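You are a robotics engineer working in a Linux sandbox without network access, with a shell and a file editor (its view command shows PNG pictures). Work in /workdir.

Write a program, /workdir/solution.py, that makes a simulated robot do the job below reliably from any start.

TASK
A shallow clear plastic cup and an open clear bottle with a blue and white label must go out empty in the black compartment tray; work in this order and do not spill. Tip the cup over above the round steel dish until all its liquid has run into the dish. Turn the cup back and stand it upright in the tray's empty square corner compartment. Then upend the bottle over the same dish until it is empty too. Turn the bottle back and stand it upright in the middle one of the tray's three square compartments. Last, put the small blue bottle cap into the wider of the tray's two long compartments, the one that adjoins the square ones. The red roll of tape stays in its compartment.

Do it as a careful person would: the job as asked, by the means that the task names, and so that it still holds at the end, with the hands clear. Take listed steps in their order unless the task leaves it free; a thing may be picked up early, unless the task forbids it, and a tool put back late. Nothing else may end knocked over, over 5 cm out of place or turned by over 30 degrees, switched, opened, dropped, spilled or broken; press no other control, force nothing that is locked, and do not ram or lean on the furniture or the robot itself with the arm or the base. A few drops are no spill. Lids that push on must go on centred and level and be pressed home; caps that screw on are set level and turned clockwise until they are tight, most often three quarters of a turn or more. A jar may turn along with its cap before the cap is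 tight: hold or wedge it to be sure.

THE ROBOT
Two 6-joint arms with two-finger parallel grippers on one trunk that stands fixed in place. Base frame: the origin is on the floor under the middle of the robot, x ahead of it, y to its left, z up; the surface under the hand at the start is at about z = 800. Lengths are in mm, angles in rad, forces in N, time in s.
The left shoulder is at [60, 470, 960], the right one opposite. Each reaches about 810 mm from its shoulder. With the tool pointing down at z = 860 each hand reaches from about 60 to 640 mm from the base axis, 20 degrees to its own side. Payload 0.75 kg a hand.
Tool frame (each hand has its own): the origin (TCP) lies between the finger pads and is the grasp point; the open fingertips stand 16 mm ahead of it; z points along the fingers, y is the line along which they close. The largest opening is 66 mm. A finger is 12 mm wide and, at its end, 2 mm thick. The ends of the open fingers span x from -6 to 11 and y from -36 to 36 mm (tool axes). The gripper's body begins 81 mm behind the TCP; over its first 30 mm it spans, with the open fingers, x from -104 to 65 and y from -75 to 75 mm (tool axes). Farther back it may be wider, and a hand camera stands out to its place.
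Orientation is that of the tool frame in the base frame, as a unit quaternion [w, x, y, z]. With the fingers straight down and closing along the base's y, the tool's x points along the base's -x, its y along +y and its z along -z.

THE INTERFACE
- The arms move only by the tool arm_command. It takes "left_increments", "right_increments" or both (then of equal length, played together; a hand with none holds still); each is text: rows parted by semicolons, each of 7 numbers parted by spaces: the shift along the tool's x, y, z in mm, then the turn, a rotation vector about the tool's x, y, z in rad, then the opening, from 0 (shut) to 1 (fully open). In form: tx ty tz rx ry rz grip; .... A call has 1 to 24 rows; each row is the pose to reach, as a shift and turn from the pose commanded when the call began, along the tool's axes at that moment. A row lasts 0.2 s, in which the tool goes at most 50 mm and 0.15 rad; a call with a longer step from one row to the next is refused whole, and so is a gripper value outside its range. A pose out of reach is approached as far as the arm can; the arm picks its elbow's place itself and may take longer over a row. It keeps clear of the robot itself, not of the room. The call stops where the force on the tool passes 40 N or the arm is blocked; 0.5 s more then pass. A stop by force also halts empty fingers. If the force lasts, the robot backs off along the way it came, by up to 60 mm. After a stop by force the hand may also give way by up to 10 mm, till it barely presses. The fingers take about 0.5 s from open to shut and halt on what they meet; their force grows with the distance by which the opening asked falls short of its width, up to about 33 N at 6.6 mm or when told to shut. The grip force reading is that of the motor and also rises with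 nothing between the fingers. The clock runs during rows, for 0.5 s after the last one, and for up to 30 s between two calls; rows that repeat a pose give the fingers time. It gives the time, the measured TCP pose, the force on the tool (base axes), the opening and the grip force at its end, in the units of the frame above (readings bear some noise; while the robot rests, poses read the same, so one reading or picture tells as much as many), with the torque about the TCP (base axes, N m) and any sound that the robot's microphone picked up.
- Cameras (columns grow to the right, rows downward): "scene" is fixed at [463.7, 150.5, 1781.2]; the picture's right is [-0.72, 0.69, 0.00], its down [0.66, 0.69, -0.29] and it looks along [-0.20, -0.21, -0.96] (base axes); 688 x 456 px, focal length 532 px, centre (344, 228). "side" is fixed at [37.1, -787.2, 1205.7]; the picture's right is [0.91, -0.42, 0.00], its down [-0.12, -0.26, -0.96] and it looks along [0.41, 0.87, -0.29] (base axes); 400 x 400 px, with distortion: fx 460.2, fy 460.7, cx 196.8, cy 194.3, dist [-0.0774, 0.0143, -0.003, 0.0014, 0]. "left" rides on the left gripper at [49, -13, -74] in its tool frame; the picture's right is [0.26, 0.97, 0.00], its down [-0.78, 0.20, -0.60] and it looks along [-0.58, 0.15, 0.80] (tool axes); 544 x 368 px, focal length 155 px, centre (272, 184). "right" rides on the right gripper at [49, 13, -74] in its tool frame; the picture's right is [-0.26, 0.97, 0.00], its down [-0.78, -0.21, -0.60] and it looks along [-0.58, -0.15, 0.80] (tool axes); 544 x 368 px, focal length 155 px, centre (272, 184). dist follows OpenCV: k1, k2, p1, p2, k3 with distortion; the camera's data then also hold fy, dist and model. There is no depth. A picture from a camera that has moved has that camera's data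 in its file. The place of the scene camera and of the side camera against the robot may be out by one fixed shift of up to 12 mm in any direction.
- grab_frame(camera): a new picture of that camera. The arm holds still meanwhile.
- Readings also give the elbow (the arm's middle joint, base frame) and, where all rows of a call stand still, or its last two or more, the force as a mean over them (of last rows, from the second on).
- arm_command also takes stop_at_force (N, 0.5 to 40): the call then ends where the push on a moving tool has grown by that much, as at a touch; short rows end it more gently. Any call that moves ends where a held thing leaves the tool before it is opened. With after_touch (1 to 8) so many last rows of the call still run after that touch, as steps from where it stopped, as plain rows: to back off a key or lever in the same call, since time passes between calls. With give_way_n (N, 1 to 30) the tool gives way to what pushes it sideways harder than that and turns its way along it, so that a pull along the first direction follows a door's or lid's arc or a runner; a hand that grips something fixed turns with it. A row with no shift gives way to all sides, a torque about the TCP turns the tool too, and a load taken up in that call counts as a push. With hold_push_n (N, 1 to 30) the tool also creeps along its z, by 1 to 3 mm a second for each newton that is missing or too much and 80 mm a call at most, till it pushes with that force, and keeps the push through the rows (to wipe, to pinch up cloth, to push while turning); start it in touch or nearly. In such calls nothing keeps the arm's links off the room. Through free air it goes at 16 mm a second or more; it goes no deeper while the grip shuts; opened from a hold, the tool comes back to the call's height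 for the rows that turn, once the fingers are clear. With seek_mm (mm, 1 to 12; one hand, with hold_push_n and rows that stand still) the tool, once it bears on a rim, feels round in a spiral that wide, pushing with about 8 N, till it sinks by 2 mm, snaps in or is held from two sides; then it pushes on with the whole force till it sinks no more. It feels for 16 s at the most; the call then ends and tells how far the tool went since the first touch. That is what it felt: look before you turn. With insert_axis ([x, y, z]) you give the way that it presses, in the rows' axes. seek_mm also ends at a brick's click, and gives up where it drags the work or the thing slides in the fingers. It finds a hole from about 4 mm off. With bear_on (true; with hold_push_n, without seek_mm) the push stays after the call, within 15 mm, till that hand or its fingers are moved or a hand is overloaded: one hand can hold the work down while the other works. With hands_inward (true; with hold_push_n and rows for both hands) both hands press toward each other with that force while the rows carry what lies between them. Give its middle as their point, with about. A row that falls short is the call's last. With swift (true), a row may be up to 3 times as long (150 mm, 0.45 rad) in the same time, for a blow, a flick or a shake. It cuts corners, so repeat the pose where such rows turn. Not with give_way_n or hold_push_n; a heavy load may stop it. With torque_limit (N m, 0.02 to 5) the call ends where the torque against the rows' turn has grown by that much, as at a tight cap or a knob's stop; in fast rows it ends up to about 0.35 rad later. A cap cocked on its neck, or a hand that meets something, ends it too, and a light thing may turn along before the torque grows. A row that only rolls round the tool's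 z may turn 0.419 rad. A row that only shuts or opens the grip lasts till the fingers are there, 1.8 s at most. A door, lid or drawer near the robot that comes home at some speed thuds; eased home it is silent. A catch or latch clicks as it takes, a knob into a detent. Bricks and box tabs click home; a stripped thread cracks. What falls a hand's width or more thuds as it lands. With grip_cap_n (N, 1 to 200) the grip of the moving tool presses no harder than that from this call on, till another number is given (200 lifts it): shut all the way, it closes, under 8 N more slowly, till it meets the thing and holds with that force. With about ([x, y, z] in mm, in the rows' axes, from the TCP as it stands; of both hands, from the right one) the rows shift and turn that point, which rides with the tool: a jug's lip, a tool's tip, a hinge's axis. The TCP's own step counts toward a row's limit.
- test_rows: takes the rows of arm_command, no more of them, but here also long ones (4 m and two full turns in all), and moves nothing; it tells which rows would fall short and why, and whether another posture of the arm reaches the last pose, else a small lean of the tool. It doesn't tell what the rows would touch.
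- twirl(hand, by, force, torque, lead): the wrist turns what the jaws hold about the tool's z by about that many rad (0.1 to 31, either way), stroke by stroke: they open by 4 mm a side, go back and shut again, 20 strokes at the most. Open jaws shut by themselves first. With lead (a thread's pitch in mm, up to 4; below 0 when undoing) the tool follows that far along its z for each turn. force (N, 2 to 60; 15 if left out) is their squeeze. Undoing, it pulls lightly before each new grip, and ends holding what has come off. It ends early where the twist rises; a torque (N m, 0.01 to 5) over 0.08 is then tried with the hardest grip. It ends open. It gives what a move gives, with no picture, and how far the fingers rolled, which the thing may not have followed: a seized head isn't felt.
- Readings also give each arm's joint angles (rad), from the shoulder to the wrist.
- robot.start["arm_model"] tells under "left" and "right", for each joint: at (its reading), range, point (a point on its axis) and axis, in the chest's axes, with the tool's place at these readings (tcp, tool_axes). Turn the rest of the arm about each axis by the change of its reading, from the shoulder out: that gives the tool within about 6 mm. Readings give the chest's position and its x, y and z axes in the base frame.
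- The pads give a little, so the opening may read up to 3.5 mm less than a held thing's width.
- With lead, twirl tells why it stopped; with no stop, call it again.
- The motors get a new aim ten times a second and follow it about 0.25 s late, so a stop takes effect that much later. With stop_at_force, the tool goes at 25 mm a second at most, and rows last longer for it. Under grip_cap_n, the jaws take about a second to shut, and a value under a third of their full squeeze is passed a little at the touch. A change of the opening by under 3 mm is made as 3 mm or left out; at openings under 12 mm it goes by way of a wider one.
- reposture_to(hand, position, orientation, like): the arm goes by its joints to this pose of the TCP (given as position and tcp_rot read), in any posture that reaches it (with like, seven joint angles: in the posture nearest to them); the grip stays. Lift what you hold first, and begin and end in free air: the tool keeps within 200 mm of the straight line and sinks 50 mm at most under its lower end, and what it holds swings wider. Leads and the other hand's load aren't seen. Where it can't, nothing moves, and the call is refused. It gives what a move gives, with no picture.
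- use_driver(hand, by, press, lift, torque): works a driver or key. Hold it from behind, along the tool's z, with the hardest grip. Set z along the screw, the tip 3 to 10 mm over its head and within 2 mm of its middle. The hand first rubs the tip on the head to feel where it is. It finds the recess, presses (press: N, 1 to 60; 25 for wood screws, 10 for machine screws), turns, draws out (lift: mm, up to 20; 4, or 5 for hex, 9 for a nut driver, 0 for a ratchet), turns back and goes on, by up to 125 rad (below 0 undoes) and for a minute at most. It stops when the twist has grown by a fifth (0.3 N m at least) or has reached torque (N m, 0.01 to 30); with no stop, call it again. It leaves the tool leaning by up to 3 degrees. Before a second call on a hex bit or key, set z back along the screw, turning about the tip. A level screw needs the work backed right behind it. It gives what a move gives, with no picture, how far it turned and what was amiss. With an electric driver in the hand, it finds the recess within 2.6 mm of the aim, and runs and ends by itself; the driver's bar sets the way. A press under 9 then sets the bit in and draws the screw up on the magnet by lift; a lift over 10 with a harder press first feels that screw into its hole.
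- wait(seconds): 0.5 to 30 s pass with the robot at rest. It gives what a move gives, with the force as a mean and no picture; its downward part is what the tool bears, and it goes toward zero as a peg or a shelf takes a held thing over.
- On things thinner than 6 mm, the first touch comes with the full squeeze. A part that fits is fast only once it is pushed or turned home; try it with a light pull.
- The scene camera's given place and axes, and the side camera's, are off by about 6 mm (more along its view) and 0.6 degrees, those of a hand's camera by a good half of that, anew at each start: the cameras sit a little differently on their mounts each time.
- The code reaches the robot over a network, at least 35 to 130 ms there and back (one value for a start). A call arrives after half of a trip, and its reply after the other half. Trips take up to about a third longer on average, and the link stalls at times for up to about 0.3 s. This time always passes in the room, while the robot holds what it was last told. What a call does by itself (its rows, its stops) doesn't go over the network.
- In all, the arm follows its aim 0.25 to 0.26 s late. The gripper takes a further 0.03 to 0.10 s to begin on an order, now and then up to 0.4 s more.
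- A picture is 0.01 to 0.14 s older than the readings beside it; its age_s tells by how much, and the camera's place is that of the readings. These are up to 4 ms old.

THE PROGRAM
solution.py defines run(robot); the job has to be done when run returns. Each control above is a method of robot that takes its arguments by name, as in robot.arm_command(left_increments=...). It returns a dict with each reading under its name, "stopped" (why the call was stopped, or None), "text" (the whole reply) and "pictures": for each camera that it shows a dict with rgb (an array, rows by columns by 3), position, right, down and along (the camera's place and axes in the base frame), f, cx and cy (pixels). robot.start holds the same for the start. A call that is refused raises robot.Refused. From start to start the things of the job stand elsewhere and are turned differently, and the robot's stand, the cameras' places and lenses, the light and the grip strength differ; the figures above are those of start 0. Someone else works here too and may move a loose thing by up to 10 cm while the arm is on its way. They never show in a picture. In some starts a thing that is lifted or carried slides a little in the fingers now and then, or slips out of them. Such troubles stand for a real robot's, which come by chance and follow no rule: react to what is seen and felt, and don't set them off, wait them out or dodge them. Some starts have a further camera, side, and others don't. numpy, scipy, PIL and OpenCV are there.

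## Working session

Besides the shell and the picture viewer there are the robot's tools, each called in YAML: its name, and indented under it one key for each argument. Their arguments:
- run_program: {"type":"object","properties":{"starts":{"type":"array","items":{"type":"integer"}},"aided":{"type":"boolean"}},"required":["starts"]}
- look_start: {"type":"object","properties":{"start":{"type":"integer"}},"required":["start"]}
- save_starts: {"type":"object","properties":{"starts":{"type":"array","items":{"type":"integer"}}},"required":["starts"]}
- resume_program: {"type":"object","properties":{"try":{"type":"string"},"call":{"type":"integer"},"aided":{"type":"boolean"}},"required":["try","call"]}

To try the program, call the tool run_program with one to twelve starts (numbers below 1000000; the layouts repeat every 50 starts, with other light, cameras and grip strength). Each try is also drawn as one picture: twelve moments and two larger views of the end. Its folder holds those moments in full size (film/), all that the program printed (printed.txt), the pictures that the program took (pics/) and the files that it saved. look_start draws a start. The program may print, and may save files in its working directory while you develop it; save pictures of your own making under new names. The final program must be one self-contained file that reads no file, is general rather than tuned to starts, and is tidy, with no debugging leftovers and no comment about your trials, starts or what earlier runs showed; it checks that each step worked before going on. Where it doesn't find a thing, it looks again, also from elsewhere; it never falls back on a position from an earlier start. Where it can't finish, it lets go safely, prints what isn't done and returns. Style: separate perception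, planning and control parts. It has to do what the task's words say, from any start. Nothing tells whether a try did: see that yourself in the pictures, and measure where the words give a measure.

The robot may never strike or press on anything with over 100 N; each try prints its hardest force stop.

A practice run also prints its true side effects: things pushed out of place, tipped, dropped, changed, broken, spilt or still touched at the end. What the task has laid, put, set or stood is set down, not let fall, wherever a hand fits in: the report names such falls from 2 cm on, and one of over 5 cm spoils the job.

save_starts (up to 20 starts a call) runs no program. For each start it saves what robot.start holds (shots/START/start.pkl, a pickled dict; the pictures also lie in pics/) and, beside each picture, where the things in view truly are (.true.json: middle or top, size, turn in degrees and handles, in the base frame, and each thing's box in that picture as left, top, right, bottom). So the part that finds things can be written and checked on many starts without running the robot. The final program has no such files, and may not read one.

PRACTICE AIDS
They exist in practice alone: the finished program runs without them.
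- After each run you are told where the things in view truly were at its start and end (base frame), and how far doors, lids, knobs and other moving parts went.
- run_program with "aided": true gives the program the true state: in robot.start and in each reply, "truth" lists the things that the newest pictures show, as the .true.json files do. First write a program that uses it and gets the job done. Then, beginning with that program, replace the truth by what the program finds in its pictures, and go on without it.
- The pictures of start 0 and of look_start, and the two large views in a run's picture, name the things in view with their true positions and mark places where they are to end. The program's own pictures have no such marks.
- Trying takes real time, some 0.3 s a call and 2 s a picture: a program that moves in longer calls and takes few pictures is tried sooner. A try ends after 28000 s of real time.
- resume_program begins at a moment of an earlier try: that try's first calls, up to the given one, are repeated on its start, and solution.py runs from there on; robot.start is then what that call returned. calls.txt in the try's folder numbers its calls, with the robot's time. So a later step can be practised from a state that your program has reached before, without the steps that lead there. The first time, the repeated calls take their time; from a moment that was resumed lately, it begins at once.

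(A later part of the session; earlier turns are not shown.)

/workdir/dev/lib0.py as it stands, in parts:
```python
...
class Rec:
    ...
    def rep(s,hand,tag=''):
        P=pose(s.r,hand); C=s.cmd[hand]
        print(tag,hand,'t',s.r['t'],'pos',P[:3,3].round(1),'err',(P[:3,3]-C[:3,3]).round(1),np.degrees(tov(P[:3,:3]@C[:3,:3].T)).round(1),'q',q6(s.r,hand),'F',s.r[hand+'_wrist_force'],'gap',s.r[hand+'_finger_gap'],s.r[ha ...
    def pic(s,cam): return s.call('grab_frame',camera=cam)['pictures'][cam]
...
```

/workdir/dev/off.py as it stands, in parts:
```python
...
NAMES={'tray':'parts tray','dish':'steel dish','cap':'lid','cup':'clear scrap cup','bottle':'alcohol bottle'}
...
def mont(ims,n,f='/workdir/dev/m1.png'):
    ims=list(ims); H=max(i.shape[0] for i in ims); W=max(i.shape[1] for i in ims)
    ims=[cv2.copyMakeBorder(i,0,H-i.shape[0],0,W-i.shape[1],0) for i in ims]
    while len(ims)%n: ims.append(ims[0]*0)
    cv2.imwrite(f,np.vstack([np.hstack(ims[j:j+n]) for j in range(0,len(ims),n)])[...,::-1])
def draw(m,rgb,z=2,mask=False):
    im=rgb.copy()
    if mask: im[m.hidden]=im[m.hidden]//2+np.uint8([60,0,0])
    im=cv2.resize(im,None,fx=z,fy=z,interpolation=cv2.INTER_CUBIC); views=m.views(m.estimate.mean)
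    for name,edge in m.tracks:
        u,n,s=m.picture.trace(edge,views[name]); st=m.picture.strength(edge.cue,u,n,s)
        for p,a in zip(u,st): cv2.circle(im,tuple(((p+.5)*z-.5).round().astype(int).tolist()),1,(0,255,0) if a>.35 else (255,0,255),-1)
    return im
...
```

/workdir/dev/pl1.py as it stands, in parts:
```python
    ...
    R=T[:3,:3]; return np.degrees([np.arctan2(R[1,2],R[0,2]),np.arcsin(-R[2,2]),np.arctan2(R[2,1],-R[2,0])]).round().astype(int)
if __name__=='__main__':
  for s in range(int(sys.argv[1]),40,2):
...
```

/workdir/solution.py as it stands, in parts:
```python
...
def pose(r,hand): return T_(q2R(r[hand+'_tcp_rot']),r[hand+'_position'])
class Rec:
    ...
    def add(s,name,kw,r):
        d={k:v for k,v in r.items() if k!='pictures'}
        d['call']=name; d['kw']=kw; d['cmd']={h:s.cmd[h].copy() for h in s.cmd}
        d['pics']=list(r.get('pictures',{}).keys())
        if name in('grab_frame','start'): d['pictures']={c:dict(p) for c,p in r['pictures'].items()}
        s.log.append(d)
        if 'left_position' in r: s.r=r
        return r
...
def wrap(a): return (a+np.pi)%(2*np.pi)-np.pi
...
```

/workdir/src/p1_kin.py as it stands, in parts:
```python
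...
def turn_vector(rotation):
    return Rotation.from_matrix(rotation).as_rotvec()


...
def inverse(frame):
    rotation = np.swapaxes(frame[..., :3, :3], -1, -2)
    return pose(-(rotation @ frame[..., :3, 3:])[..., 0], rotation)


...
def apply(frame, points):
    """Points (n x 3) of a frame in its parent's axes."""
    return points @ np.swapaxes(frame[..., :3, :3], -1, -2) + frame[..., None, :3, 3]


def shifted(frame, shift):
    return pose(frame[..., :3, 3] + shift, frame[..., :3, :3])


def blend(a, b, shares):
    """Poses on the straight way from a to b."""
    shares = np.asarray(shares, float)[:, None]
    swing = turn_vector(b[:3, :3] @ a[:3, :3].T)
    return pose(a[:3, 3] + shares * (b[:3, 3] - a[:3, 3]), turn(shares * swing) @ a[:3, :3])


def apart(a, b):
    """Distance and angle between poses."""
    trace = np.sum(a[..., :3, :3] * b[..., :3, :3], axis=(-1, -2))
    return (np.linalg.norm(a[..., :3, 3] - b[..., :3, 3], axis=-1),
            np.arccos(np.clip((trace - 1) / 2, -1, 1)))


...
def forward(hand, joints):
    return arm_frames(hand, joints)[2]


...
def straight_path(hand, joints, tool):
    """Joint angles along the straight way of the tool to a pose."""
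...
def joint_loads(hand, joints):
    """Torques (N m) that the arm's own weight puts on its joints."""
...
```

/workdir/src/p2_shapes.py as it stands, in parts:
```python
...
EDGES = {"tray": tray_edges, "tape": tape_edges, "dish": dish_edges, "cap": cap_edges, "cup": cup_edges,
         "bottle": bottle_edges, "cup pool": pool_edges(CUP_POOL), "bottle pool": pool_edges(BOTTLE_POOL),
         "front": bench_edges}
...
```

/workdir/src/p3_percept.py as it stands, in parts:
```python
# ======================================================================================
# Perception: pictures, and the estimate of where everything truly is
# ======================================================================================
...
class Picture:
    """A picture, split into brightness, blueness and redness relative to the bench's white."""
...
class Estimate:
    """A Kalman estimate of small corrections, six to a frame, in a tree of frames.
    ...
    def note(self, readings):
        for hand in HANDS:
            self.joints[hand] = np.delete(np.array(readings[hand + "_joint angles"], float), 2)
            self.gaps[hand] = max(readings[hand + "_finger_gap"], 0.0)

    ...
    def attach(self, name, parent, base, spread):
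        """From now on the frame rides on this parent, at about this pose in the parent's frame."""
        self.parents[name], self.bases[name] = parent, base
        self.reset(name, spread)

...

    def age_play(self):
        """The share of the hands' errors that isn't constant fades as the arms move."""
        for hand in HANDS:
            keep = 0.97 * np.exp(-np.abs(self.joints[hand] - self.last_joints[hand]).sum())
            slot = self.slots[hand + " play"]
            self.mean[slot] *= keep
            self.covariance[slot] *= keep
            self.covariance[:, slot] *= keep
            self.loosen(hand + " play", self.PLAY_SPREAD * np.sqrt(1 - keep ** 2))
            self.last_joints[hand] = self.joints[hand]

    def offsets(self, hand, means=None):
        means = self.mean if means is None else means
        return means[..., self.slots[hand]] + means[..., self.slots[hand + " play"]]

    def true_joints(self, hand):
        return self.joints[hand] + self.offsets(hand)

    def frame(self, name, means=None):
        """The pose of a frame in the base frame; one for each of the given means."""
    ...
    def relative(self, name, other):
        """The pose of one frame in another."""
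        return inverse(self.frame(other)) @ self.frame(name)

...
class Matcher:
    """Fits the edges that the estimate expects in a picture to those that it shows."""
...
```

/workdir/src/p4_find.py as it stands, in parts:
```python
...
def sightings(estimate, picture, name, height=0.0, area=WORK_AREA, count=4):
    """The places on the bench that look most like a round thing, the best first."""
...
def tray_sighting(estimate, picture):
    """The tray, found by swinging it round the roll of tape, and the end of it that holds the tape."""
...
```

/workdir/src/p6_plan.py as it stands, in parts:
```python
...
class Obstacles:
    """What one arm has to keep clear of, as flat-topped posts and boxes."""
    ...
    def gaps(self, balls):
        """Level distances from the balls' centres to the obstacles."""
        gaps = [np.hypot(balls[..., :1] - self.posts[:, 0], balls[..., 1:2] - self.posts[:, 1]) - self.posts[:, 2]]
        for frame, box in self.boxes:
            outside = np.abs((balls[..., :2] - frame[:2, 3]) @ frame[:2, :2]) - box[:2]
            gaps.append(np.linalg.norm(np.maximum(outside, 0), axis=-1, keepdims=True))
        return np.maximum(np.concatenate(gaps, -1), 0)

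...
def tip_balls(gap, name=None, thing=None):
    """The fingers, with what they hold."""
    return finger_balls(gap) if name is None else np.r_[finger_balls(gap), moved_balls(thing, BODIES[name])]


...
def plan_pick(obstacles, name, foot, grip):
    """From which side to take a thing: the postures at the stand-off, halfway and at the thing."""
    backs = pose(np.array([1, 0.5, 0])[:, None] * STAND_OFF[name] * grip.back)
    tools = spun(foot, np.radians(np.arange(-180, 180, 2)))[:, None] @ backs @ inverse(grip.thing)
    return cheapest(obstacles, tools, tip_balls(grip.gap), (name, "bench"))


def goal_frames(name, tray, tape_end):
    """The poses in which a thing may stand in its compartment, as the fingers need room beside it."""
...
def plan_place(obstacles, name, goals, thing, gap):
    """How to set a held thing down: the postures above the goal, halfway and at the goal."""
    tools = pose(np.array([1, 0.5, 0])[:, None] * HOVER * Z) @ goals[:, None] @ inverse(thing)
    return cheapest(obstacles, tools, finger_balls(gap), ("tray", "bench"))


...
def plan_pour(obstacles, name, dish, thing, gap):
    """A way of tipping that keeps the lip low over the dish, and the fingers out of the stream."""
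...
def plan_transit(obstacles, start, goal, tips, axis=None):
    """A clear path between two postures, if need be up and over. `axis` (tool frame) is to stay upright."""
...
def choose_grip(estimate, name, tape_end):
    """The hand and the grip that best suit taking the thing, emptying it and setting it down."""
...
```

```bash
cd /workdir; cat > src/p5_eyes.py <<'E'


# ======================================================================================
# Perception: looking
# ======================================================================================

THINGS = ("tray", "cup", "bottle", "cap", "dish")
PARTS = {"tray": "tape", "cup": "cup pool", "bottle": "bottle pool"}
FOUND_QUALITY = {"tray": 0.6, "cup": 0.55, "bottle": 0.5, "cap": 0.62, "dish": 0.62}


class Eyes:
    """Takes pictures and keeps the estimate up to date with them."""

    def __init__(self, robot):
        self.robot, self.estimate = robot, Estimate(robot.start)
        self.calibrated, self.tape_end = set(), 0

    def picture(self, camera):
        self.estimate.age_play()
        picture = Picture(camera, self.robot.grab_frame(camera=camera)["pictures"][camera])
        if camera in HANDS and camera not in self.calibrated and self.estimate.gaps[camera] > 25:
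            match = Matcher(self.estimate, picture, [camera]).match()
            if match.shares[camera] > 0.8:
                self.estimate.adopt(match)
                self.calibrated.add(camera)
        return picture

    def put(self, name, frame):
        """Note that a thing stands at about this pose on the bench."""
        self.estimate.attach(name, "bench", frame, [15, 15, 0.3, 0, 0, 0.03 * (name == "tray")])
        if name == "tray":
            self.estimate.attach("tape", name, pose([SQUARES_X, self.tape_end * SQUARE_PITCH, TRAY_FLOOR]), [1, 1, 0, 0, 0, 0])
        if name in POOLS:
            self.estimate.attach(name + " pool", name, pose(POOLS[name][1] * Z), [0, 0, 2.5, 0, 0, 0])

    def search(self, picture, name):
        """Look for a thing all over the bench."""
        if name == "tray":
            sighting, end = tray_sighting(self.estimate, picture)
            self.tape_end = end if sighting.quality > FOUND_QUALITY[name] else self.tape_end
        else:
            sighting = sightings(self.estimate, picture, name)[0]
        if sighting.quality > FOUND_QUALITY[name]:
            self.put(name, sighting.frame)
        return sighting.quality > FOUND_QUALITY[name]

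    def fit(self, picture):
        estimate = self.estimate
        names = [name for name in EDGES if name in estimate.bases]
        if picture.camera in self.calibrated and estimate.gaps[picture.camera] > 25 and not estimate.held_by(picture.camera):
            names.append(picture.camera)
        matcher = Matcher(estimate, picture, names)
        match = matcher.match()
        estimate.adopt(match)
        return match

    def look(self, camera):
        return self.fit(self.picture(camera))

    def survey(self):
        picture = self.picture("scene")
        for name in THINGS:
            if name not in self.estimate.bases:
                self.search(picture, name)
        return self.fit(picture)

    def take(self, name, hand, thing):
        """Note that a hand holds the thing, at about this pose in the tool frame."""
        self.estimate.attach("grip", hand, np.eye(4), [2, 1, 2, 0.05, 0.05, 0.05])
        self.estimate.attach(name, "grip", thing, np.zeros(6))
        self.estimate.forget(name + " pool")
E
cat > src/p7_control.py <<'E'


# ======================================================================================
# Control
# ======================================================================================

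class Blocked(Exception):
    """A move was stopped."""


class Arm:
    """Moves one arm along true joint angles, making up for its offsets, its sag and its friction."""

    SAG = np.array([0, 4.1, 1.4, 15, 9, 0]) * 1e-3          # rad per N m
    DRAG = np.array([3, 0, 0, 2, 3.5, 3.5]) * 1e-3          # rad
    LOAD_DRAG = np.array([0, 3.1, 2.0, 0, 0, 0]) * 1e-3     # rad per N m

    def __init__(self, robot, estimate, hand):
        self.robot, self.estimate, self.hand = robot, estimate, hand
        self.gap, self.trims = FULL_GAP, np.zeros((3, 6))
        self.command = self.read_pose(robot.start)

    def read_pose(self, reply):
        w, x, y, z = reply[self.hand + "_tcp_rot"]
        return pose(reply[self.hand + "_position"], Rotation.from_quat([x, y, z, w]).as_matrix())

    @property
    def joints(self):
        return self.estimate.true_joints(self.hand)

    @property
    def tool(self):
        return self.estimate.frame(self.hand)

    @property
    def width(self):
        return self.estimate.gaps[self.hand]

    def take_reply(self, reply):
        self.estimate.note(reply)
        if reply["stopped"]:
            self.command = self.read_pose(reply)
            raise Blocked("the %s arm was stopped: %s" % (self.hand, reply["stopped"]))

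    def reposture(self, joints):
        """Let the robot find its own way to a posture; for use in free air."""
        self.command = forward(self.hand, joints)
        x, y, z, w = Rotation.from_matrix(self.command[:3, :3]).as_quat().tolist()
        self.take_reply(self.robot.reposture_to(hand=self.hand, position=self.command[:3, 3].tolist(),
                                                orientation=[w, x, y, z], like=np.insert(joints, 2, 0).tolist()))

    def send(self, poses, **options):
        """Command these poses, one to a row, with more rows where a step would be too long."""
        rows = [self.command]
        for aim in poses:
            distance, angle = apart(rows[-1], aim)
            rows += list(blend(rows[-1], aim, np.linspace(0, 1, 2 + int(max(distance / 48, angle / 0.14)))[1:]))
        for first in range(1, len(rows), 24):
            steps = inverse(self.command) @ np.array(rows[first:first + 24])
            numbers = np.c_[steps[:, :3, 3], turn_vector(steps[:, :3, :3]), np.full(len(steps), self.gap / FULL_GAP)]
            text = "; ".join(" ".join("%.5f" % number for number in row) for row in numbers)
            reply = self.robot.arm_command(**{self.hand + "_increments": text}, **options)
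            self.command = self.command @ steps[-1]
            self.take_reply(reply)

    def paced(self, path, speed):
        """The joint angles for each row along a path, with a gentle start and end."""
        tools = forward(self.hand, path)
        distances, angles = apart(tools[1:], tools[:-1])
        rows = np.max([distances / 30, angles / 0.1, np.abs(np.diff(path, axis=0)).max(1) / 0.12], 0) / speed
        marks = np.r_[0, np.cumsum(rows + 1e-6)]
        shares = np.linspace(0, 1, 3 + int(1.3 * marks[-1]))[1:]
        shares = shares - 0.5 * np.sin(2 * np.pi * shares) / (2 * np.pi)
        return np.stack([np.interp(shares * marks[-1], marks, column) for column in path.T], 1)

    def commands(self, aims):
        """The poses to command for these joint angles, and the way in which each joint moves last."""
        commands, reached = [], self.joints
        for aim in aims:
            ways = np.where(np.abs(aim - reached) > 7e-4, np.sign(aim - reached), 0).astype(int)
            reached = np.where(ways != 0, aim, reached)
            loads = joint_loads(self.hand, aim)
            lead = ways * (self.DRAG + self.LOAD_DRAG * np.abs(loads)) - self.SAG * loads + self.trims[ways, range(6)]
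            commands.append(aim - self.estimate.offsets(self.hand) + lead)
        return forward(self.hand, np.array(commands)), ways

    def follow(self, path, speed=1.0, touching=False):
        """Go along a path of joint angles. Unless something is touched, learn from how far short it falls."""
        poses, ways = self.commands(self.paced(np.array([self.joints, *path]), speed))
        self.send([*poses, poses[-1]])
        miss = path[-1] - self.joints
        if np.abs(miss).max() > 0.15:
            raise Blocked("the %s arm didn't get to its aim" % self.hand)
        if not touching:
            self.trims[ways, range(6)] = np.clip(self.trims[ways, range(6)] + 0.8 * miss * (ways != 0), -0.012, 0.012)

    def go(self, tool, speed=0.4, tolerance=1.2, touching=False):
        """Go straight to a tool pose, and correct until it is reached."""
        path = straight_path(self.hand, self.joints, tool)
        self.follow(path[1:], speed, touching)
        for _ in range(0 if touching else 4):
            distance, angle = apart(self.tool, forward(self.hand, path[-1]))
            if distance < tolerance and angle < 0.015 * tolerance:
                break
            self.follow(path[-1:], speed)

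    def rest(self, seconds=0.2, **options):
        """Hold still, with the joints' friction unloaded."""
        poses, _ = self.commands([self.joints])
        self.send([poses[0]] * round(seconds / 0.2), **options)

    def jaws(self, gap, force=200):
        self.gap = gap
        self.rest(1.4, grip_cap_n=force)
E
cat > src/p8_job.py <<'E'


# ======================================================================================
# The job
# ======================================================================================

PARK = np.array([0, -0.3, 1.7, 0, 1.5, 0])


class Job:
    def __init__(self, robot):
        self.eyes = Eyes(robot)
        self.estimate = self.eyes.estimate
        self.arms = {hand: Arm(robot, self.estimate, hand) for hand in HANDS}

    def travel(self, arm, joints, speed=1.0):
        name = self.estimate.held_by(arm.hand)
        thing = self.estimate.relative(name, arm.hand) if name else None
        path = plan_transit(Obstacles(self.estimate, arm.hand), arm.joints, joints,
                            tip_balls(max(arm.gap, arm.width), name, thing), thing[:3, 2] if name else None)
        arm.follow(path[1:], speed)

    def pick(self, arm, name, grip):
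        estimate = self.estimate
        plan = plan_pick(Obstacles(estimate, arm.hand), name, estimate.frame(name)[:3, 3], grip)
        axes = (plan.tool[-1] @ grip.thing)[:3, :3]

        def aim(back):
            return pose(estimate.frame(name)[:3, 3] + back * axes @ grip.back, axes) @ inverse(grip.thing)

        self.travel(arm, plan.joints[0])
        self.eyes.look(arm.hand)
        arm.jaws(grip.gap)
        for back in (STAND_OFF[name], 0.6 * STAND_OFF[name], 0):
            arm.go(aim(back))
            self.eyes.look(arm.hand)
        arm.go(aim(0))
        arm.jaws(0)
        note("gripped", name, arm.width)
        self.eyes.take(name, arm.hand, grip.thing)
        self.eyes.look(arm.hand)
        arm.go(shifted(arm.tool, 30 * Z), tolerance=4)
        self.eyes.look(arm.hand)

    def pour(self, arm, name):
        estimate = self.estimate
        plan = plan_pour(Obstacles(estimate, arm.hand), name, estimate.frame("dish")[:3, 3],
                         estimate.relative(name, arm.hand), arm.width)
        self.travel(arm, plan.joints[0], 0.7)
        self.eyes.look(arm.hand)
        for k in range(2, POUR_STEPS + 1, 2):
            arm.follow(plan.joints[k - 2:k], 0.4)
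            snap(arm.hand, "side")
        arm.rest(3)
        snap(arm.hand, "side", "scene")
        arm.follow(plan.joints[::-1], 0.8)
        self.eyes.look(arm.hand)

    def place(self, arm, name):
        estimate = self.estimate
        plan = plan_place(Obstacles(estimate, arm.hand), name, goal_frames(name, estimate.frame("tray"), self.eyes.tape_end),
                          estimate.relative(name, arm.hand), arm.width)
        goal = inverse(estimate.frame("tray")) @ plan.tool[-1] @ estimate.relative(name, arm.hand)

        def aim(up):
            return shifted(estimate.frame("tray") @ goal, up * Z) @ estimate.relative(arm.hand, name)

        self.travel(arm, plan.joints[0])
        for up in (HOVER, 36, 15):
            self.eyes.look(arm.hand)
            arm.go(aim(up))
            snap("side")
        arm.go(aim(0), touching=True)
        snap(arm.hand, "side", "scene")
        arm.jaws(min(arm.width + 11, FULL_GAP) if name != "bottle" else FULL_GAP)
        back = estimate.frame(name)[:3, :3] @ self.grip.back
        estimate.attach(name, "bench", estimate.relative("tray", "bench") @ goal, [3, 3, 1, 0.03, 0.03, 0])
        snap(arm.hand, "side")
        arm.go(shifted(arm.tool, STAND_OFF[name] * back), tolerance=5)
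        snap(arm.hand, "side")

    def run(self):
        for hand in HANDS[::-1]:
            self.arms[hand].reposture(PARK)
        self.eyes.survey()
        for hand in HANDS:
            self.eyes.look(hand)
        for name in ("cup", "bottle"):
            hand, self.grip = choose_grip(self.estimate, name, self.eyes.tape_end)
            arm = self.arms[hand]
            self.pick(arm, name, self.grip)
            self.pour(arm, name)
            self.place(arm, name)
            self.travel(arm, PARK)
            arm.jaws(FULL_GAP)
            self.eyes.survey()


def run(robot):
    Job(robot).run()
E
python - <<'E'
s=open('/workdir/src/p3_percept.py').read()
s=s.replace('''    def age_play(self):''','''    def held_by(self, hand):
        held = [name for name, parent in self.parents.items() if parent == "grip"]
        return held[0] if held and self.parents["grip"] == hand else None

    def forget(self, name):
        self.parents.pop(name, None)
        self.bases.pop(name, None)

    def adopt(self, match):
        self.mean, self.covariance = match.mean, match.covariance

    def age_play(self):''')
open('/workdir/src/p3_percept.py','w').write(s)
E
cat > dev/wrap.py <<'E'


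# ---- development only ----
import pickle, traceback
LOG, DEV = [], {}
def note(*a): LOG.append(dict(call='note', text=' '.join(str(np.round(x, 2)) if isinstance(x, (float, np.ndarray)) else str(x) for x in a)))
def snap(*cams):
    for c in cams:
        try: DEV['robot'].grab_frame(camera=c)
        except Exception: pass
class Logged:
    def __init__(s, robot):
        s._r, s.Refused = robot, robot.Refused
        s.start = s._add('start', {}, robot.start)
    def _add(s, name, kw, r):
        d = {k: v for k, v in r.items() if k not in ('pictures', 'arm_model')}
        d['call'], d['kw'] = name, kw
        if name in ('start', 'grab_frame'):
            d['pictures'] = {c: dict(p, rgb=cv2.imencode('.png', p['rgb'])[1]) for c, p in r['pictures'].items()}
        if 'est' in DEV and name == 'grab_frame': d['est'] = copy.deepcopy(DEV['est'].__dict__)
        LOG.append(d)
        return {k: v for k, v in r.items() if k != 'truth'}
    def __getattr__(s, name):
        return lambda **kw: s._add(name, kw, getattr(s._r, name)(**kw))
_init, _fit, _follow, _run = Estimate.__init__, Eyes.fit, Arm.follow, run
def _i(s, start): _init(s, start); DEV['est'] = s
def _f(s, picture, *a, **k):
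    m = _fit(s, picture, *a, **k)
    [d for d in LOG if d['call'] == 'grab_frame' and picture.camera in d['pictures']][-1].update(post=copy.deepcopy(s.estimate.__dict__), match=dict(m._asdict(), mean=0, covariance=0))
    return m
def _w(s, path, *a, **k):
    _follow(s, path, *a, **k); LOG[-1].update(hand=s.hand, miss=path[-1] - s.joints, off=s.tool[:3, 3] - forward(s.hand, path[-1])[:3, 3], goal=path[-1])
Estimate.__init__, Eyes.fit, Arm.follow = _i, _f, _w
def run(robot):
    DEV['robot'] = Logged(robot)
    try: _run(DEV['robot'])
    except Exception: print(traceback.format_exc()[-900:])
    finally: pickle.dump(LOG, open('log.pkl', 'wb'))
E
cat > dev/build.sh <<'E'
#!/bin/bash
cd /workdir; cat src/p[0-9]*.py > solution.py; [ "$1" = final ] || cat dev/wrap.py >> solution.py; python -c "import solution" && wc -l solution.py
E
chmod +x dev/build.sh; dev/build.sh
```

```text
1330 solution.py
```

run_program:
  starts: [4]
  aided: true

```text
start 4: the program ran to its end; ended at 124 s after 72 calls; force stops 0; side effects: scrap cup is still touched; tray is still touched; something was spilt; picture: runs/006_start4/film.png
truly, at the start (base frame, mm): clear scrap cup middle [361.0, 222.0, 816.0], turned 85.0 degrees; steel dish middle [289.0, 87.0, 818.0], turned 75.0 degrees; tray top [297.0, -56.0, 804.0], turned -90.0 degrees; alcohol bottle middle [476.0, 173.0, 874.0], turned -176.0 degrees; tray top [297.0, -130.0, 804.0], turned -90.0 degrees; lid middle [440.0, 110.0, 808.0], turned -90.0 degrees; tray top [356.0, -130.0, 804.0], turned -90.0 degrees; parts tray middle [335.0, -130.0, 817.0], turned -90.0 degrees; insulating tape middle [297.0, -204.0, 813.0], turned -90.0 degrees; arming switch middle [529.0, 370.0, 840.0], slid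 to 0.0 (shut 0.0, open 10.0); flight battery middle [535.0, 150.0, 814.0], turned -90.0 degrees; pitch stick middle [573.0, 367.0, 851.0], turned to 0.0 degrees (shut -26.0, open 26.0); red lead of the blue battery middle [546.0, 75.0, 804.0]; radio transmitter middle [569.0, 410.0, 818.0], turned -90.0 degrees; throttle stick middle [564.0, 453.0, 849.0], turned to -26.0 degrees (shut -26.0, open 26.0); blue battery plug middle [535.0, 22.0, 804.0], turned 0.0 degrees
truly, at the end (base frame, mm): clear scrap cup middle [296.0, -54.0, 832.0], turned 54.0 degrees; steel dish middle [289.0, 87.0, 818.0], turned 75.0 degrees; tray top [297.0, -56.0, 804.0], turned -90.0 degrees; alcohol bottle middle [476.0, 173.0, 874.0], turned -176.0 degrees; tray top [297.0, -130.0, 804.0], turned -90.0 degrees; lid middle [440.0, 110.0, 808.0], turned -90.0 degrees; tray top [356.0, -130.0, 804.0], turned -90.0 degrees; parts tray middle [335.0, -130.0, 817.0], turned -90.0 degrees; insulating tape middle [297.0, -204.0, 813.0], turned -90.0 degrees; blue battery plug middle [535.0, 22.0, 804.0], turned 0.0 degrees; red lead of the blue battery middle [546.0, 75.0, 804.0]; black lead of the blue battery middle [556.0, 75.0, 803.0]; flight battery middle [535.0, 150.0, 814.0], turned -90.0 degrees; tail tricopter motor middle [577.0, -433.0, 866.0], turned to -0.0 degrees (shut 0.0, open 360.0); right tricopter motor middle [610.0, -179.0, 822.0], turned to -0.0 degrees (shut 0.0, open 360.0); thin bamboo skewer middle [649.0, -54.0, 809.0], turned 131.0 degrees
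truly, parts that move: arming switch slides from 0 (shut) to 10 (open) mm: 0 at the start, 0 to 0 on the way, 0 at the end; pitch stick turns from -26 (shut) to 26 (open) degrees: 0 at the start, 0 to 0 on the way, 0 at the end; throttle stick turns from -26 (shut) to 26 (open) degrees: -26 at the start, -26 to -26 on the way, -26 at the end; tail tricopter motor turns from 0 (shut) to 360 (open) degrees: -0 at the start, -0 to -0 on the way, -0 at the end; beeper switch slides from 0 (shut) to 10 (open) mm: 0 at the start, 0 to 0 on the way, 0 at the end; right tricopter motor turns from 0 (shut) to 360 (open) degrees: -0 at the start, -0 to -0 on the way, -0 at the end
])[:3, 3], goal=path[-1])
    ~~~~~~~^^^^^^^^^^^^^^^^^^
  File "solution.py", line 1168, in follow
    self.send([*poses, poses[-1]])
    ~~~~~~~~~^^^^^^^^^^^^^^^^^^^^^
  File "solution.py", line 1138, in send
    numbers = np.c_[steps[:, :3, 3], turn_vector(steps[:, :3, :3]), np.full(len(steps), self.gap / FULL_GAP)]
                                     ~~~~~~~~~~~^^^^^^^^^^^^^^^^^^
  File "solution.py", line 39, in turn_vector
    return Rotation.from_matrix(rotation).as_rotvec()
           ~~~~~~~~~~~~~~~~~~~~^^^^^^^^^^
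  File "scipy/spatial/transform/_rotation.pyx", line 1143, in scipy.spatial.transform._rotation.Rotation.from_matrix
ValueError: Non-positive determinant (left-handed or null coordinate frame) in rotation matrix 11: [[ 6.42671315e-10  1.02950509e-07 -8.90063991e-08]
 [ 1.02950323e-07  1.64917724e-05 -1.42580478e-05]
 [-8.90062399e-08 -1.42580481e-05  1.23268698e-05]].
```

View /workdir/runs/006_start4/film.png

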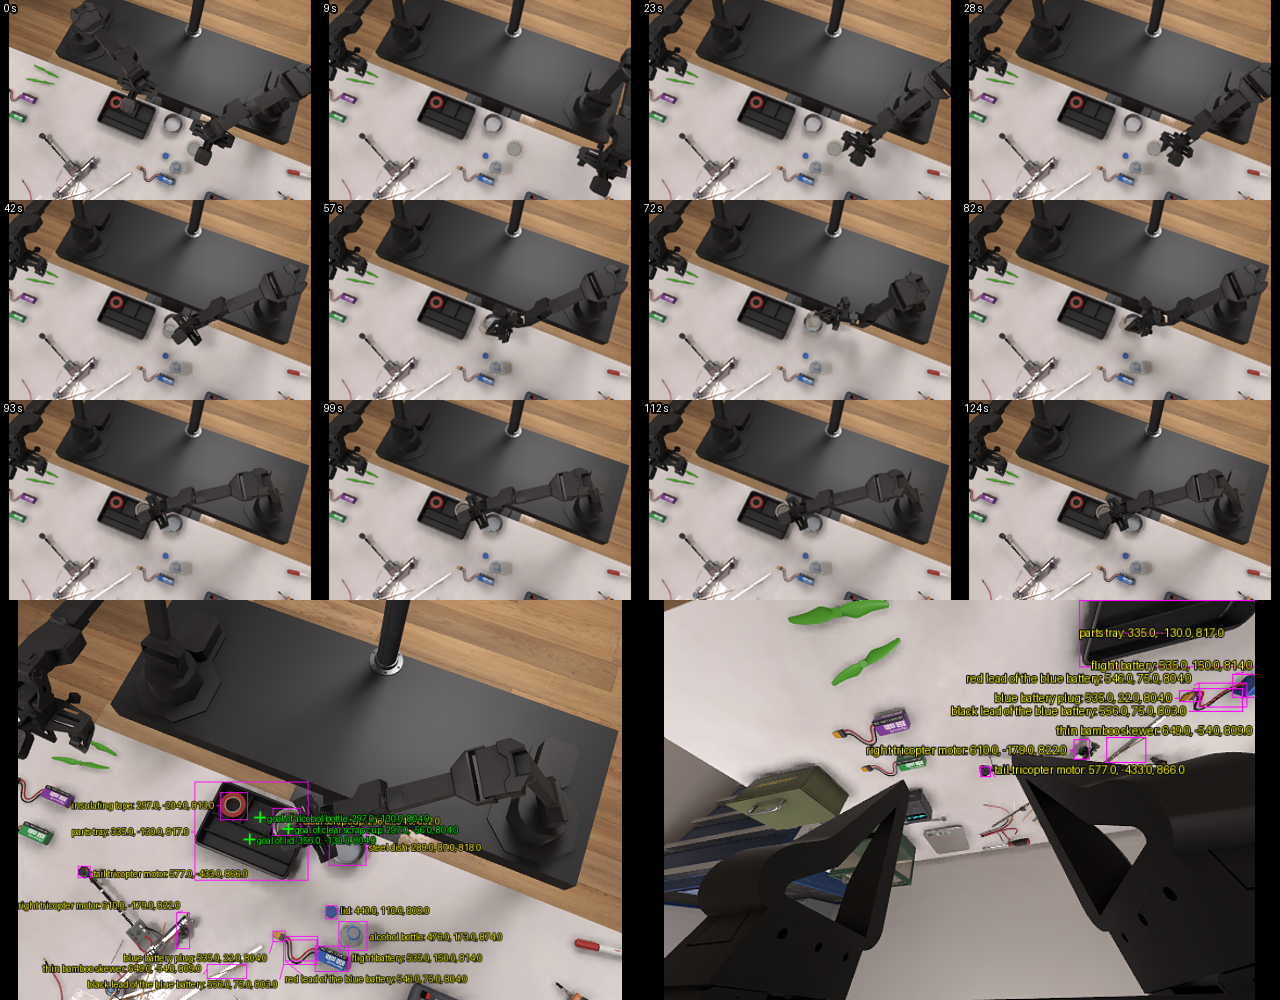

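```bash
cd /workdir; wc -l src/*; sed -i 's/self.command = self.command @ steps\[-1\]/self.command = rows[first + len(steps) - 1]/' src/p7_control.py
cat > dev/lg.py <<'E'
from off import *
def load(run):
    f=glob.glob(f'/workdir/runs/{run}*/log.pkl'); L=pickle.load(open(sorted(f)[-1],'rb'))
    for d in L:
        for p in d.get('pictures',{}).values(): p['rgb']=cv2.imdecode(p['rgb'],1)
    return L
def est(d):
    e=Estimate.__new__(Estimate); e.__dict__=copy.deepcopy(d); return e
def tru(d): return {k:t for k,n in NAMES.items() for t in d.get('truth',[]) if t['name']==n}
def listing(L,a=0,b=9999,moves=True):
    for i,d in enumerate(L):
        if not a<=i<=b: continue
        if d['call']=='note': print(i,'##',d['text'])
        elif d['call']=='grab_frame':
            c=list(d['pictures'])[0]
            if 'post' in d:
                e=est(d['post']); T=tru(d); m=d['match']; s=''
                for k in THINGS:
                    if k in m['shares']:
                        s+=f" {k} {m['shares'][k]:.2f}/{m['counts'][k]}"
                        if k in T: s+=str((apply(e.frame(k),np.array([[0,0,T[k]['size'][2]/2]]))[0]-T[k]['centre']).round().astype(int)).replace('  ',' ')
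                print(i,c,s, '%.2f'%m['shares'][c] if c in m['shares'] else '')
        elif 'miss' in d and moves: print(i,'  t%.0f'%d['t'],d['hand'][0],d['off'].round(1),(d['miss']*1e3).round().astype(int),'F%.0f'%np.linalg.norm(d[d['hand']+'_wrist_force']),'g%.1f'%d[d['hand']+'_finger_gap'])
        if d.get('stopped'): print(i,'STOP',d['stopped'])
def overlay(d,z=1.4,gamma=1.):
    c,p=list(d['pictures'].items())[0]; rgb=np.uint8(255*(p['rgb']/255.)**gamma)
    if c=='side' or 'post' not in d: return cv2.resize(rgb,None,fx=z,fy=z,interpolation=cv2.INTER_CUBIC)
    e=est(d['post']); return draw(Matcher(e,Picture(c,p),list(d['match']['shares'])),rgb,z)
def show(L,idx,n=3,z=0.95,raw=False,gamma=1.,crop=None):
    ims=[]
    for i in idx:
        d=L[i]; im=overlay({'pictures':d['pictures']} if raw else d,z,gamma)
        if crop: im=np.ascontiguousarray(im[int(crop[1]*z):int(crop[3]*z),int(crop[0]*z):int(crop[2]*z)])
        cv2.putText(im,str(i),(3,16),0,.6,(255,0,0),2); ims.append(im)
    mont(ims,n)
def pics(L,cam): return [i for i,d in enumerate(L) if d['call']=='grab_frame' and cam in d['pictures']]
if __name__=='__main__':
    L=load(sys.argv[1]); listing(L,*map(int,sys.argv[2:]))
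E
cd dev; python lg.py 006; python -c "
from lg import *
L=load('006'); print(pics(L,'side'),pics(L,'left'))
print([l for d in L for l in d.get('text','').split('\n') if not l.startswith(('left','right','chest','t:'))][:8])"
```

```text
  215 src/p1_kin.py
  152 src/p2_shapes.py
  292 src/p3_percept.py
   76 src/p4_find.py
   72 src/p5_eyes.py
  271 src/p6_plan.py
  114 src/p7_control.py
  100 src/p8_job.py
 1292 total
3 scene  tray 1.00/62 cup 1.00/48[9 1 1] bottle 0.98/57[7 2 0] cap 1.00/16[9 2 0] dish 0.91/56[10 2 0] 
4 left  cup 0.84/31[6 3 1] bottle 0.45/74[4 4 1] cap 0.94/16[6 4 1] 0.86
5 right  tray 0.95/21 1.00
6   t18 l [ 0.5 -0.5  1.6] [ -2   4   0  12   3 -15] F8 g65.9
7 left  tray 0.92/12 cup 0.68/56[-2 4 1] bottle 0.62/8[-3 4 1] cap 1.00/16[-2 4 1] 0.86
9   t21 l [ 1.4 -0.7  0.7] [  4  -2   6 -23  -2  20] F9 g32.0
10   t23 l [-1.2 -0.5 -1.3] [ -4  -2   0   5  -2 -11] F13 g32.0
11   t24 l [ 0.5  1.1 -0.1] [ 4  0  2 -5 -4 18] F8 g32.0
12   t25 l [ 1.  -1.   0.8] [-1  0  2 -2  5  6] F6 g32.0
13   t26 l [-1.4  0.9 -1.7] [ -1   0  -5   5   3 -13] F7 g32.0
14 left  tray 1.00/12 cup 0.77/56[-2 4 0] bottle 0.00/1[-3 4 1] cap 0.94/16[-2 5 0] 1.00
15   t28 l [ 0.5 -0.3  1.8] [  4   3   6 -27 -12  30] F10 g32.0
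16   t29 l [ 0.5 -0.3  0. ] [  2  -1  -1 -15   6  14] F9 g32.0
17 left  tray 0.91/11 cup 0.86/49[-3 4 0] cap 1.00/16[-3 5 0] dish 1.00/2[-2 5 0] 0.94
18   t31 l [-1.4  0.5 -1. ] [ -3   0  -3  56   0 -59] F7 g32.0
19   t32 l [-0.1 -0.6  0. ] [ -3   0   1  45   0 -47] F8 g32.0
20 left  tray 1.00/8 cup 0.85/41[-3 4 0] cap 1.00/2[-3 5 0] 0.94
21   t34 l [-0.4 -0.2 -0.2] [ -2   0   0  15  -1 -15] F2 g32.0
23 ## gripped cup 3.2
24 left  tray 1.00/7 cup 0.97/33[-4 4 0] cap 0.71/14[-3 5 0] 
25   t38 l [-2.   0.2 -0.5] [  1   2  -3 -35  -5  39] F13 g3.2
26 left  tray 1.00/12 cup 0.22/32[-5 4 -1] cap 0.94/16[-3 5 0] dish 0.75/4[-2 5 0] 
27   t42 l [ 1.7  0.6 -0.1] [  6  -1  -1 -11   8  12] F7 g3.2
28 left  tray 0.85/34[-2 5 1] cup 0.38/32[-4 5 -1] bottle 0.00/2[-5 4 0] cap 0.88/8[-4 5 0] dish 0.73/26[-3 4 0] 
29   t46 l [-0.7 -0.7 -0.9] [-2 -3  4 -6 -7  3] F14 g3.2
32   t51 l [-0.1  0.4 -1.2] [  -2   -2   -5  144    9 -142] F10 g3.2
35   t56 l [ 0.9  0.4 -2. ] [ 1 -5  3 -9 -5  9] F9 g3.2
38   t61 l [-0.9  1.2 -2. ] [ -2  -2  -7 -18   6  21] F7 g3.2
41   t65 l [ 1.4 -1.4  0.5] [ 0 -3  7 -2 -1 -4] F9 g3.2
44   t68 l [ 1.3 -0.1  1.7] [  4   6   3   6  -8 -11] F8 g3.2
47   t72 l [ 0.2  0.5 -0.9] [-1 -5 -2 -6  7  2] F4 g3.2
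56   t90 l [ 0.3 -1.   2.3] [-1  4  1  5  2 -3] F12 g3.2
57 left  tray 0.79/34[-2 5 1] cup 0.88/32[-3 5 -1] bottle 0.50/2[-5 4 0] cap 1.00/8[-4 5 0] dish 0.65/26[-3 4 0] 
58   t93 l [-0.2 -0.  -1.3] [-1 -2 -2  1  3 -5] F18 g3.2
59 left  tray 1.00/31[-2 4 0] cup 0.78/32[-3 5 0] bottle 0.00/1[-5 4 0] cap 1.00/16[-4 4 0] dish 0.42/12[-3 3 0] 
60   t95 l [-2.2 -0.5  3.9] [ -1   8   1 -13  -8  11] F20 g3.2
61   t96 l [-0.2  1.3 -1.1] [  0   3 -10   6  10  -7] F7 g3.2
62   t97 l [ 0.4  0.6 -1.5] [ 0 -2 -1  8  1 -7] F18 g3.2
63   t99 l [ 0.6 -0.3  1.5] [ 0  1  4  6 -4 -7] F10 g3.2
64   t101 l [-1.4 -0.8  0.9] [  0   1   2 -13  -3  14] F6 g3.2
66 left  tray 1.00/31[-2 4 0] cup 0.81/32[-3 4 -1] bottle 0.00/1[-5 4 0] cap 1.00/16[-4 4 0] dish 0.42/12[-3 3 0] 
67   t106 l [-0.4 -1.1 -0.1] [  0  -2   2 -10   1  11] F6 g3.2
69 left  tray 0.67/33[-2 4 0] cup 0.75/32[-4 4 0] cap 1.00/16[-5 4 0] dish 0.45/11[-4 3 0] 
71   t115 l [-0.4 -0.9  0.8] [  0  -2   9  -9 -13  12] F5 g3.2
73   t124 l [ 0.8  2.3 -3.7] [  0  -2 -12  20  15  -9] F10 g3.2
[31, 34, 37, 40, 43, 46, 49, 52, 65, 68] [4, 7, 14, 17, 20, 24, 26, 28, 30, 33, 36, 39, 42, 45, 48, 51, 57, 59, 66, 69]
['taken', 'taken', 'taken', 'taken', 'taken', 'taken', 'taken', 'gripped cup 3.2']
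```

```bash
cd /workdir/dev; python -c "
from lg import *
L=load('006'); ims=[]
for i in (20,24,26,28,30,33,36,39,45): ims.append(overlay(L[i],0.95)); cv2.putText(ims[-1],str(i),(3,16),0,.6,(255,0,0),2)
for i in (31,34,37,40,43,49): ims.append(cv2.resize(L[i]['pictures']['side']['rgb'][150:330,60:330],(517,350),interpolation=cv2.INTER_CUBIC))
mont(ims,3)
for i in (26,30,33,36,39,42,45,48,51): print(i,[ (t['name'][:5],t['centre'],t.get('tilt')) for t in L[i].get('truth',[]) if 'cup' in t['name']])
"
```

```text
26 [('clear', [361.0, 222.0, 849.0], 6)]
30 [('clear', [339.0, 85.0, 878.0], 10)]
33 [('clear', [338.0, 77.0, 881.0], 26)]
36 [('clear', [335.0, 71.0, 885.0], 42)]
39 [('clear', [324.0, 69.0, 887.0], 59)]
42 [('clear', [315.0, 67.0, 893.0], 77)]
45 [('clear', [303.0, 74.0, 896.0], 94)]
48 [('clear', [293.0, 82.0, 903.0], 110)]
51 [('clear', [294.0, 82.0, 904.0], 110)]
```

View /workdir/dev/m1.png

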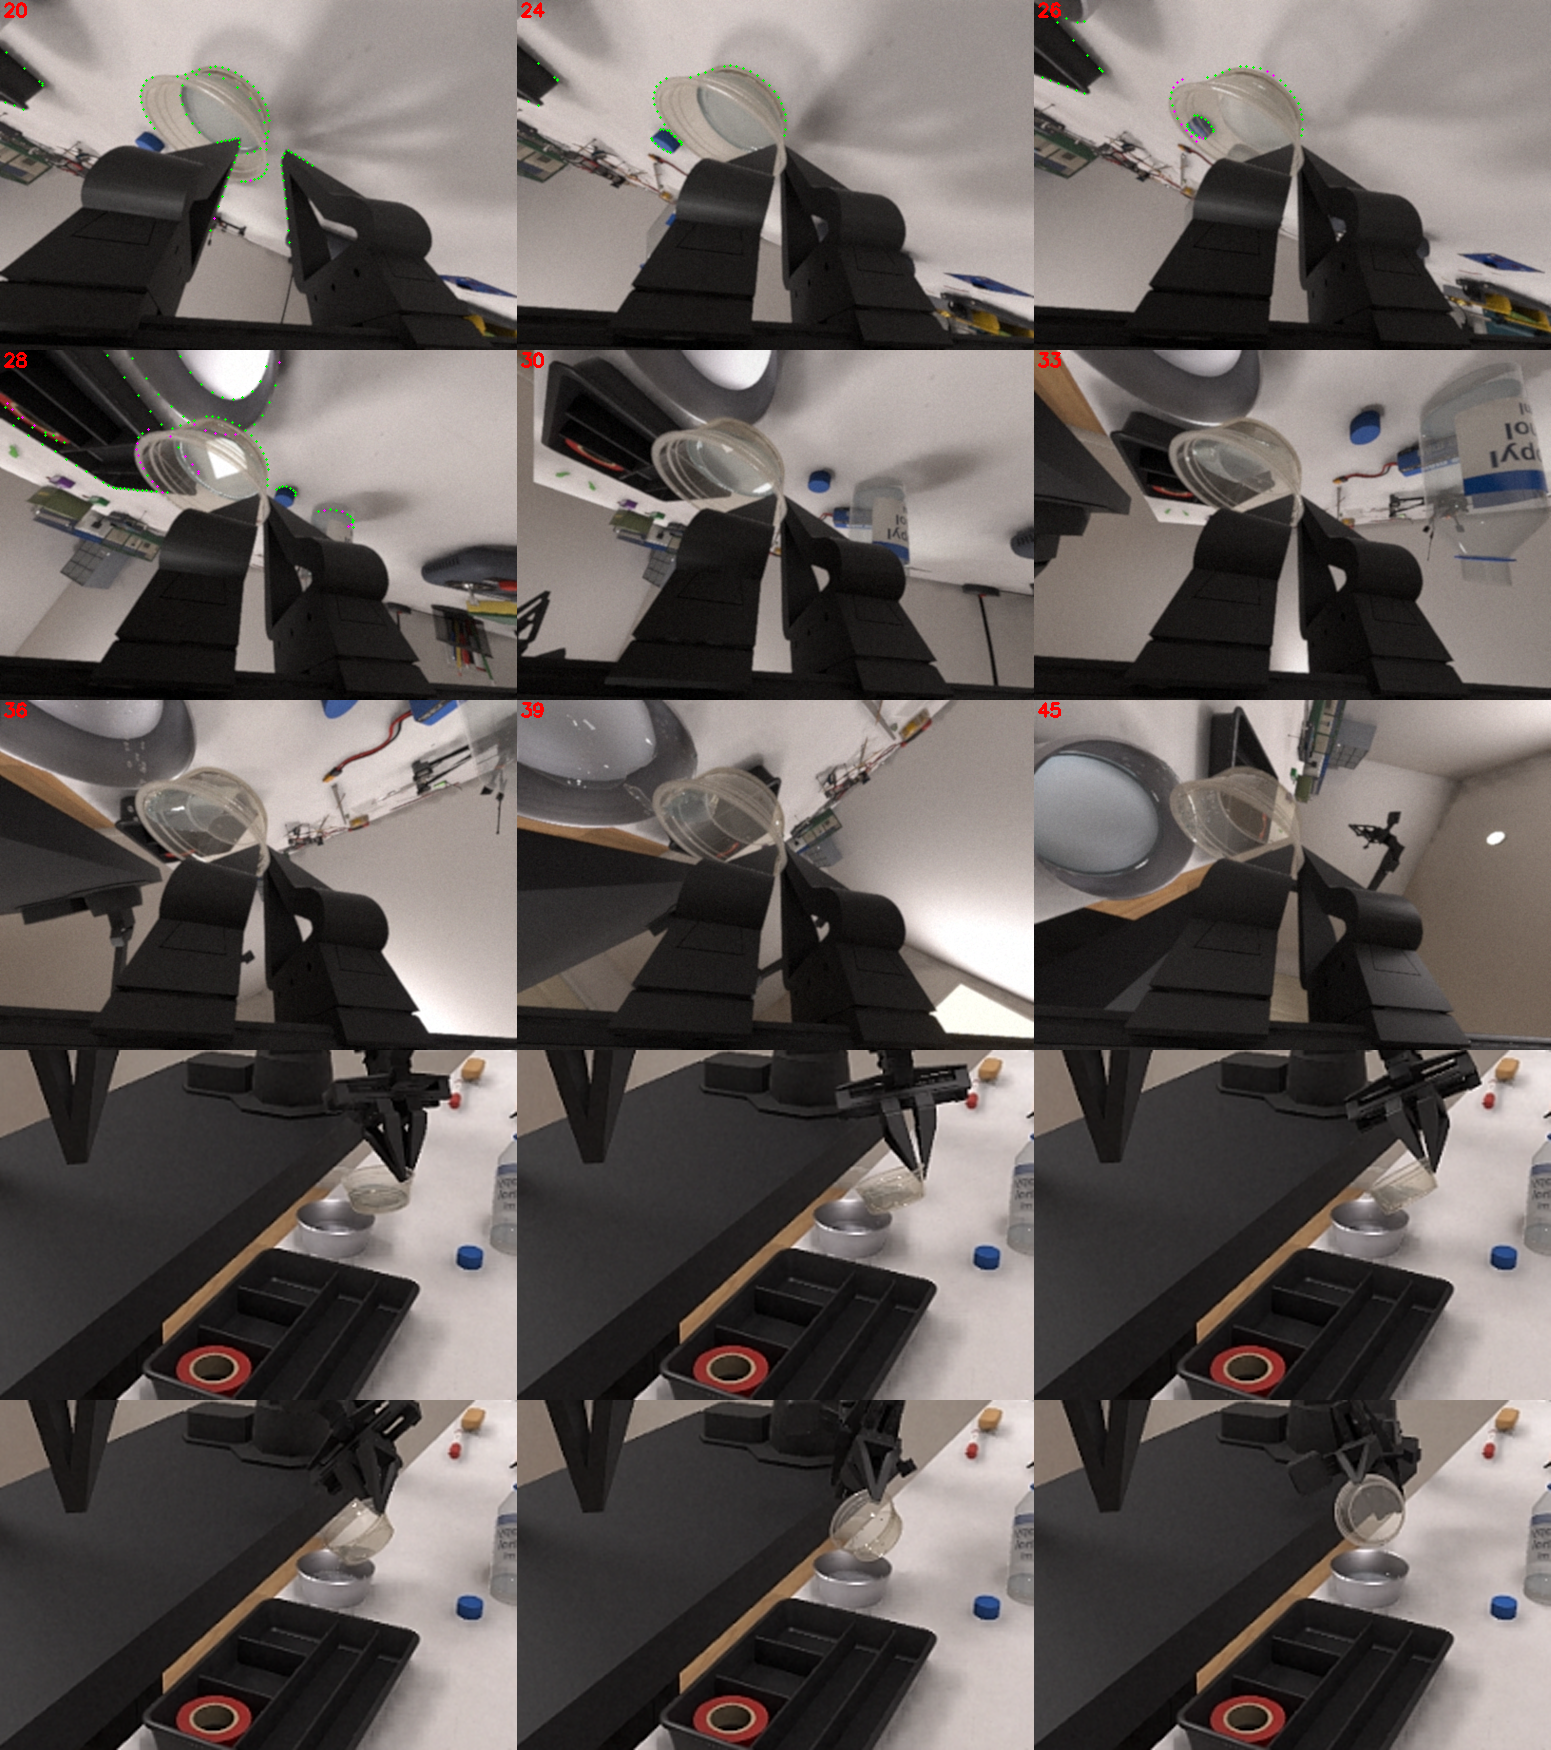

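```bash
cd /workdir/dev; python -c "
from lg import *
L=load('006'); ims=[]
def c(i,cam,x0,y0,w,h): 
    im=L[i]['pictures'][cam]['rgb'][y0:y0+h,x0:x0+w]; im=cv2.resize(im,(520,390),interpolation=cv2.INTER_CUBIC); cv2.putText(im,str(i),(3,16),0,.6,(255,0,0),2); return im
ims=[c(36,'left',0,0,260,195),c(39,'left',0,0,260,195),c(42,'left',0,0,260,195),c(37,'side',190,200,100,75),c(40,'side',190,200,100,75),c(43,'side',190,200,100,75),c(51,'left',0,0,300,225),c(57,'left',60,0,260,195),c(53,'scene',320,240,140,105)]
mont(ims,3)
"; ls ../runs/006_start4 ../runs/006_start4/film; grep -i -n "spil\|splash" ../runs/006_start4/*.txt | head
```

```text
../runs/006_start4:
calls.txt
film
film.png
log.pkl
pics
printed.txt
solution.py

../runs/006_start4/film:
00_0s.png
01_9s.png
02_23s.png
03_28s.png
04_42s.png
05_57s.png
06_72s.png
07_82s.png
08_93s.png
09_99s.png
10_112s.png
11_124s.png
```

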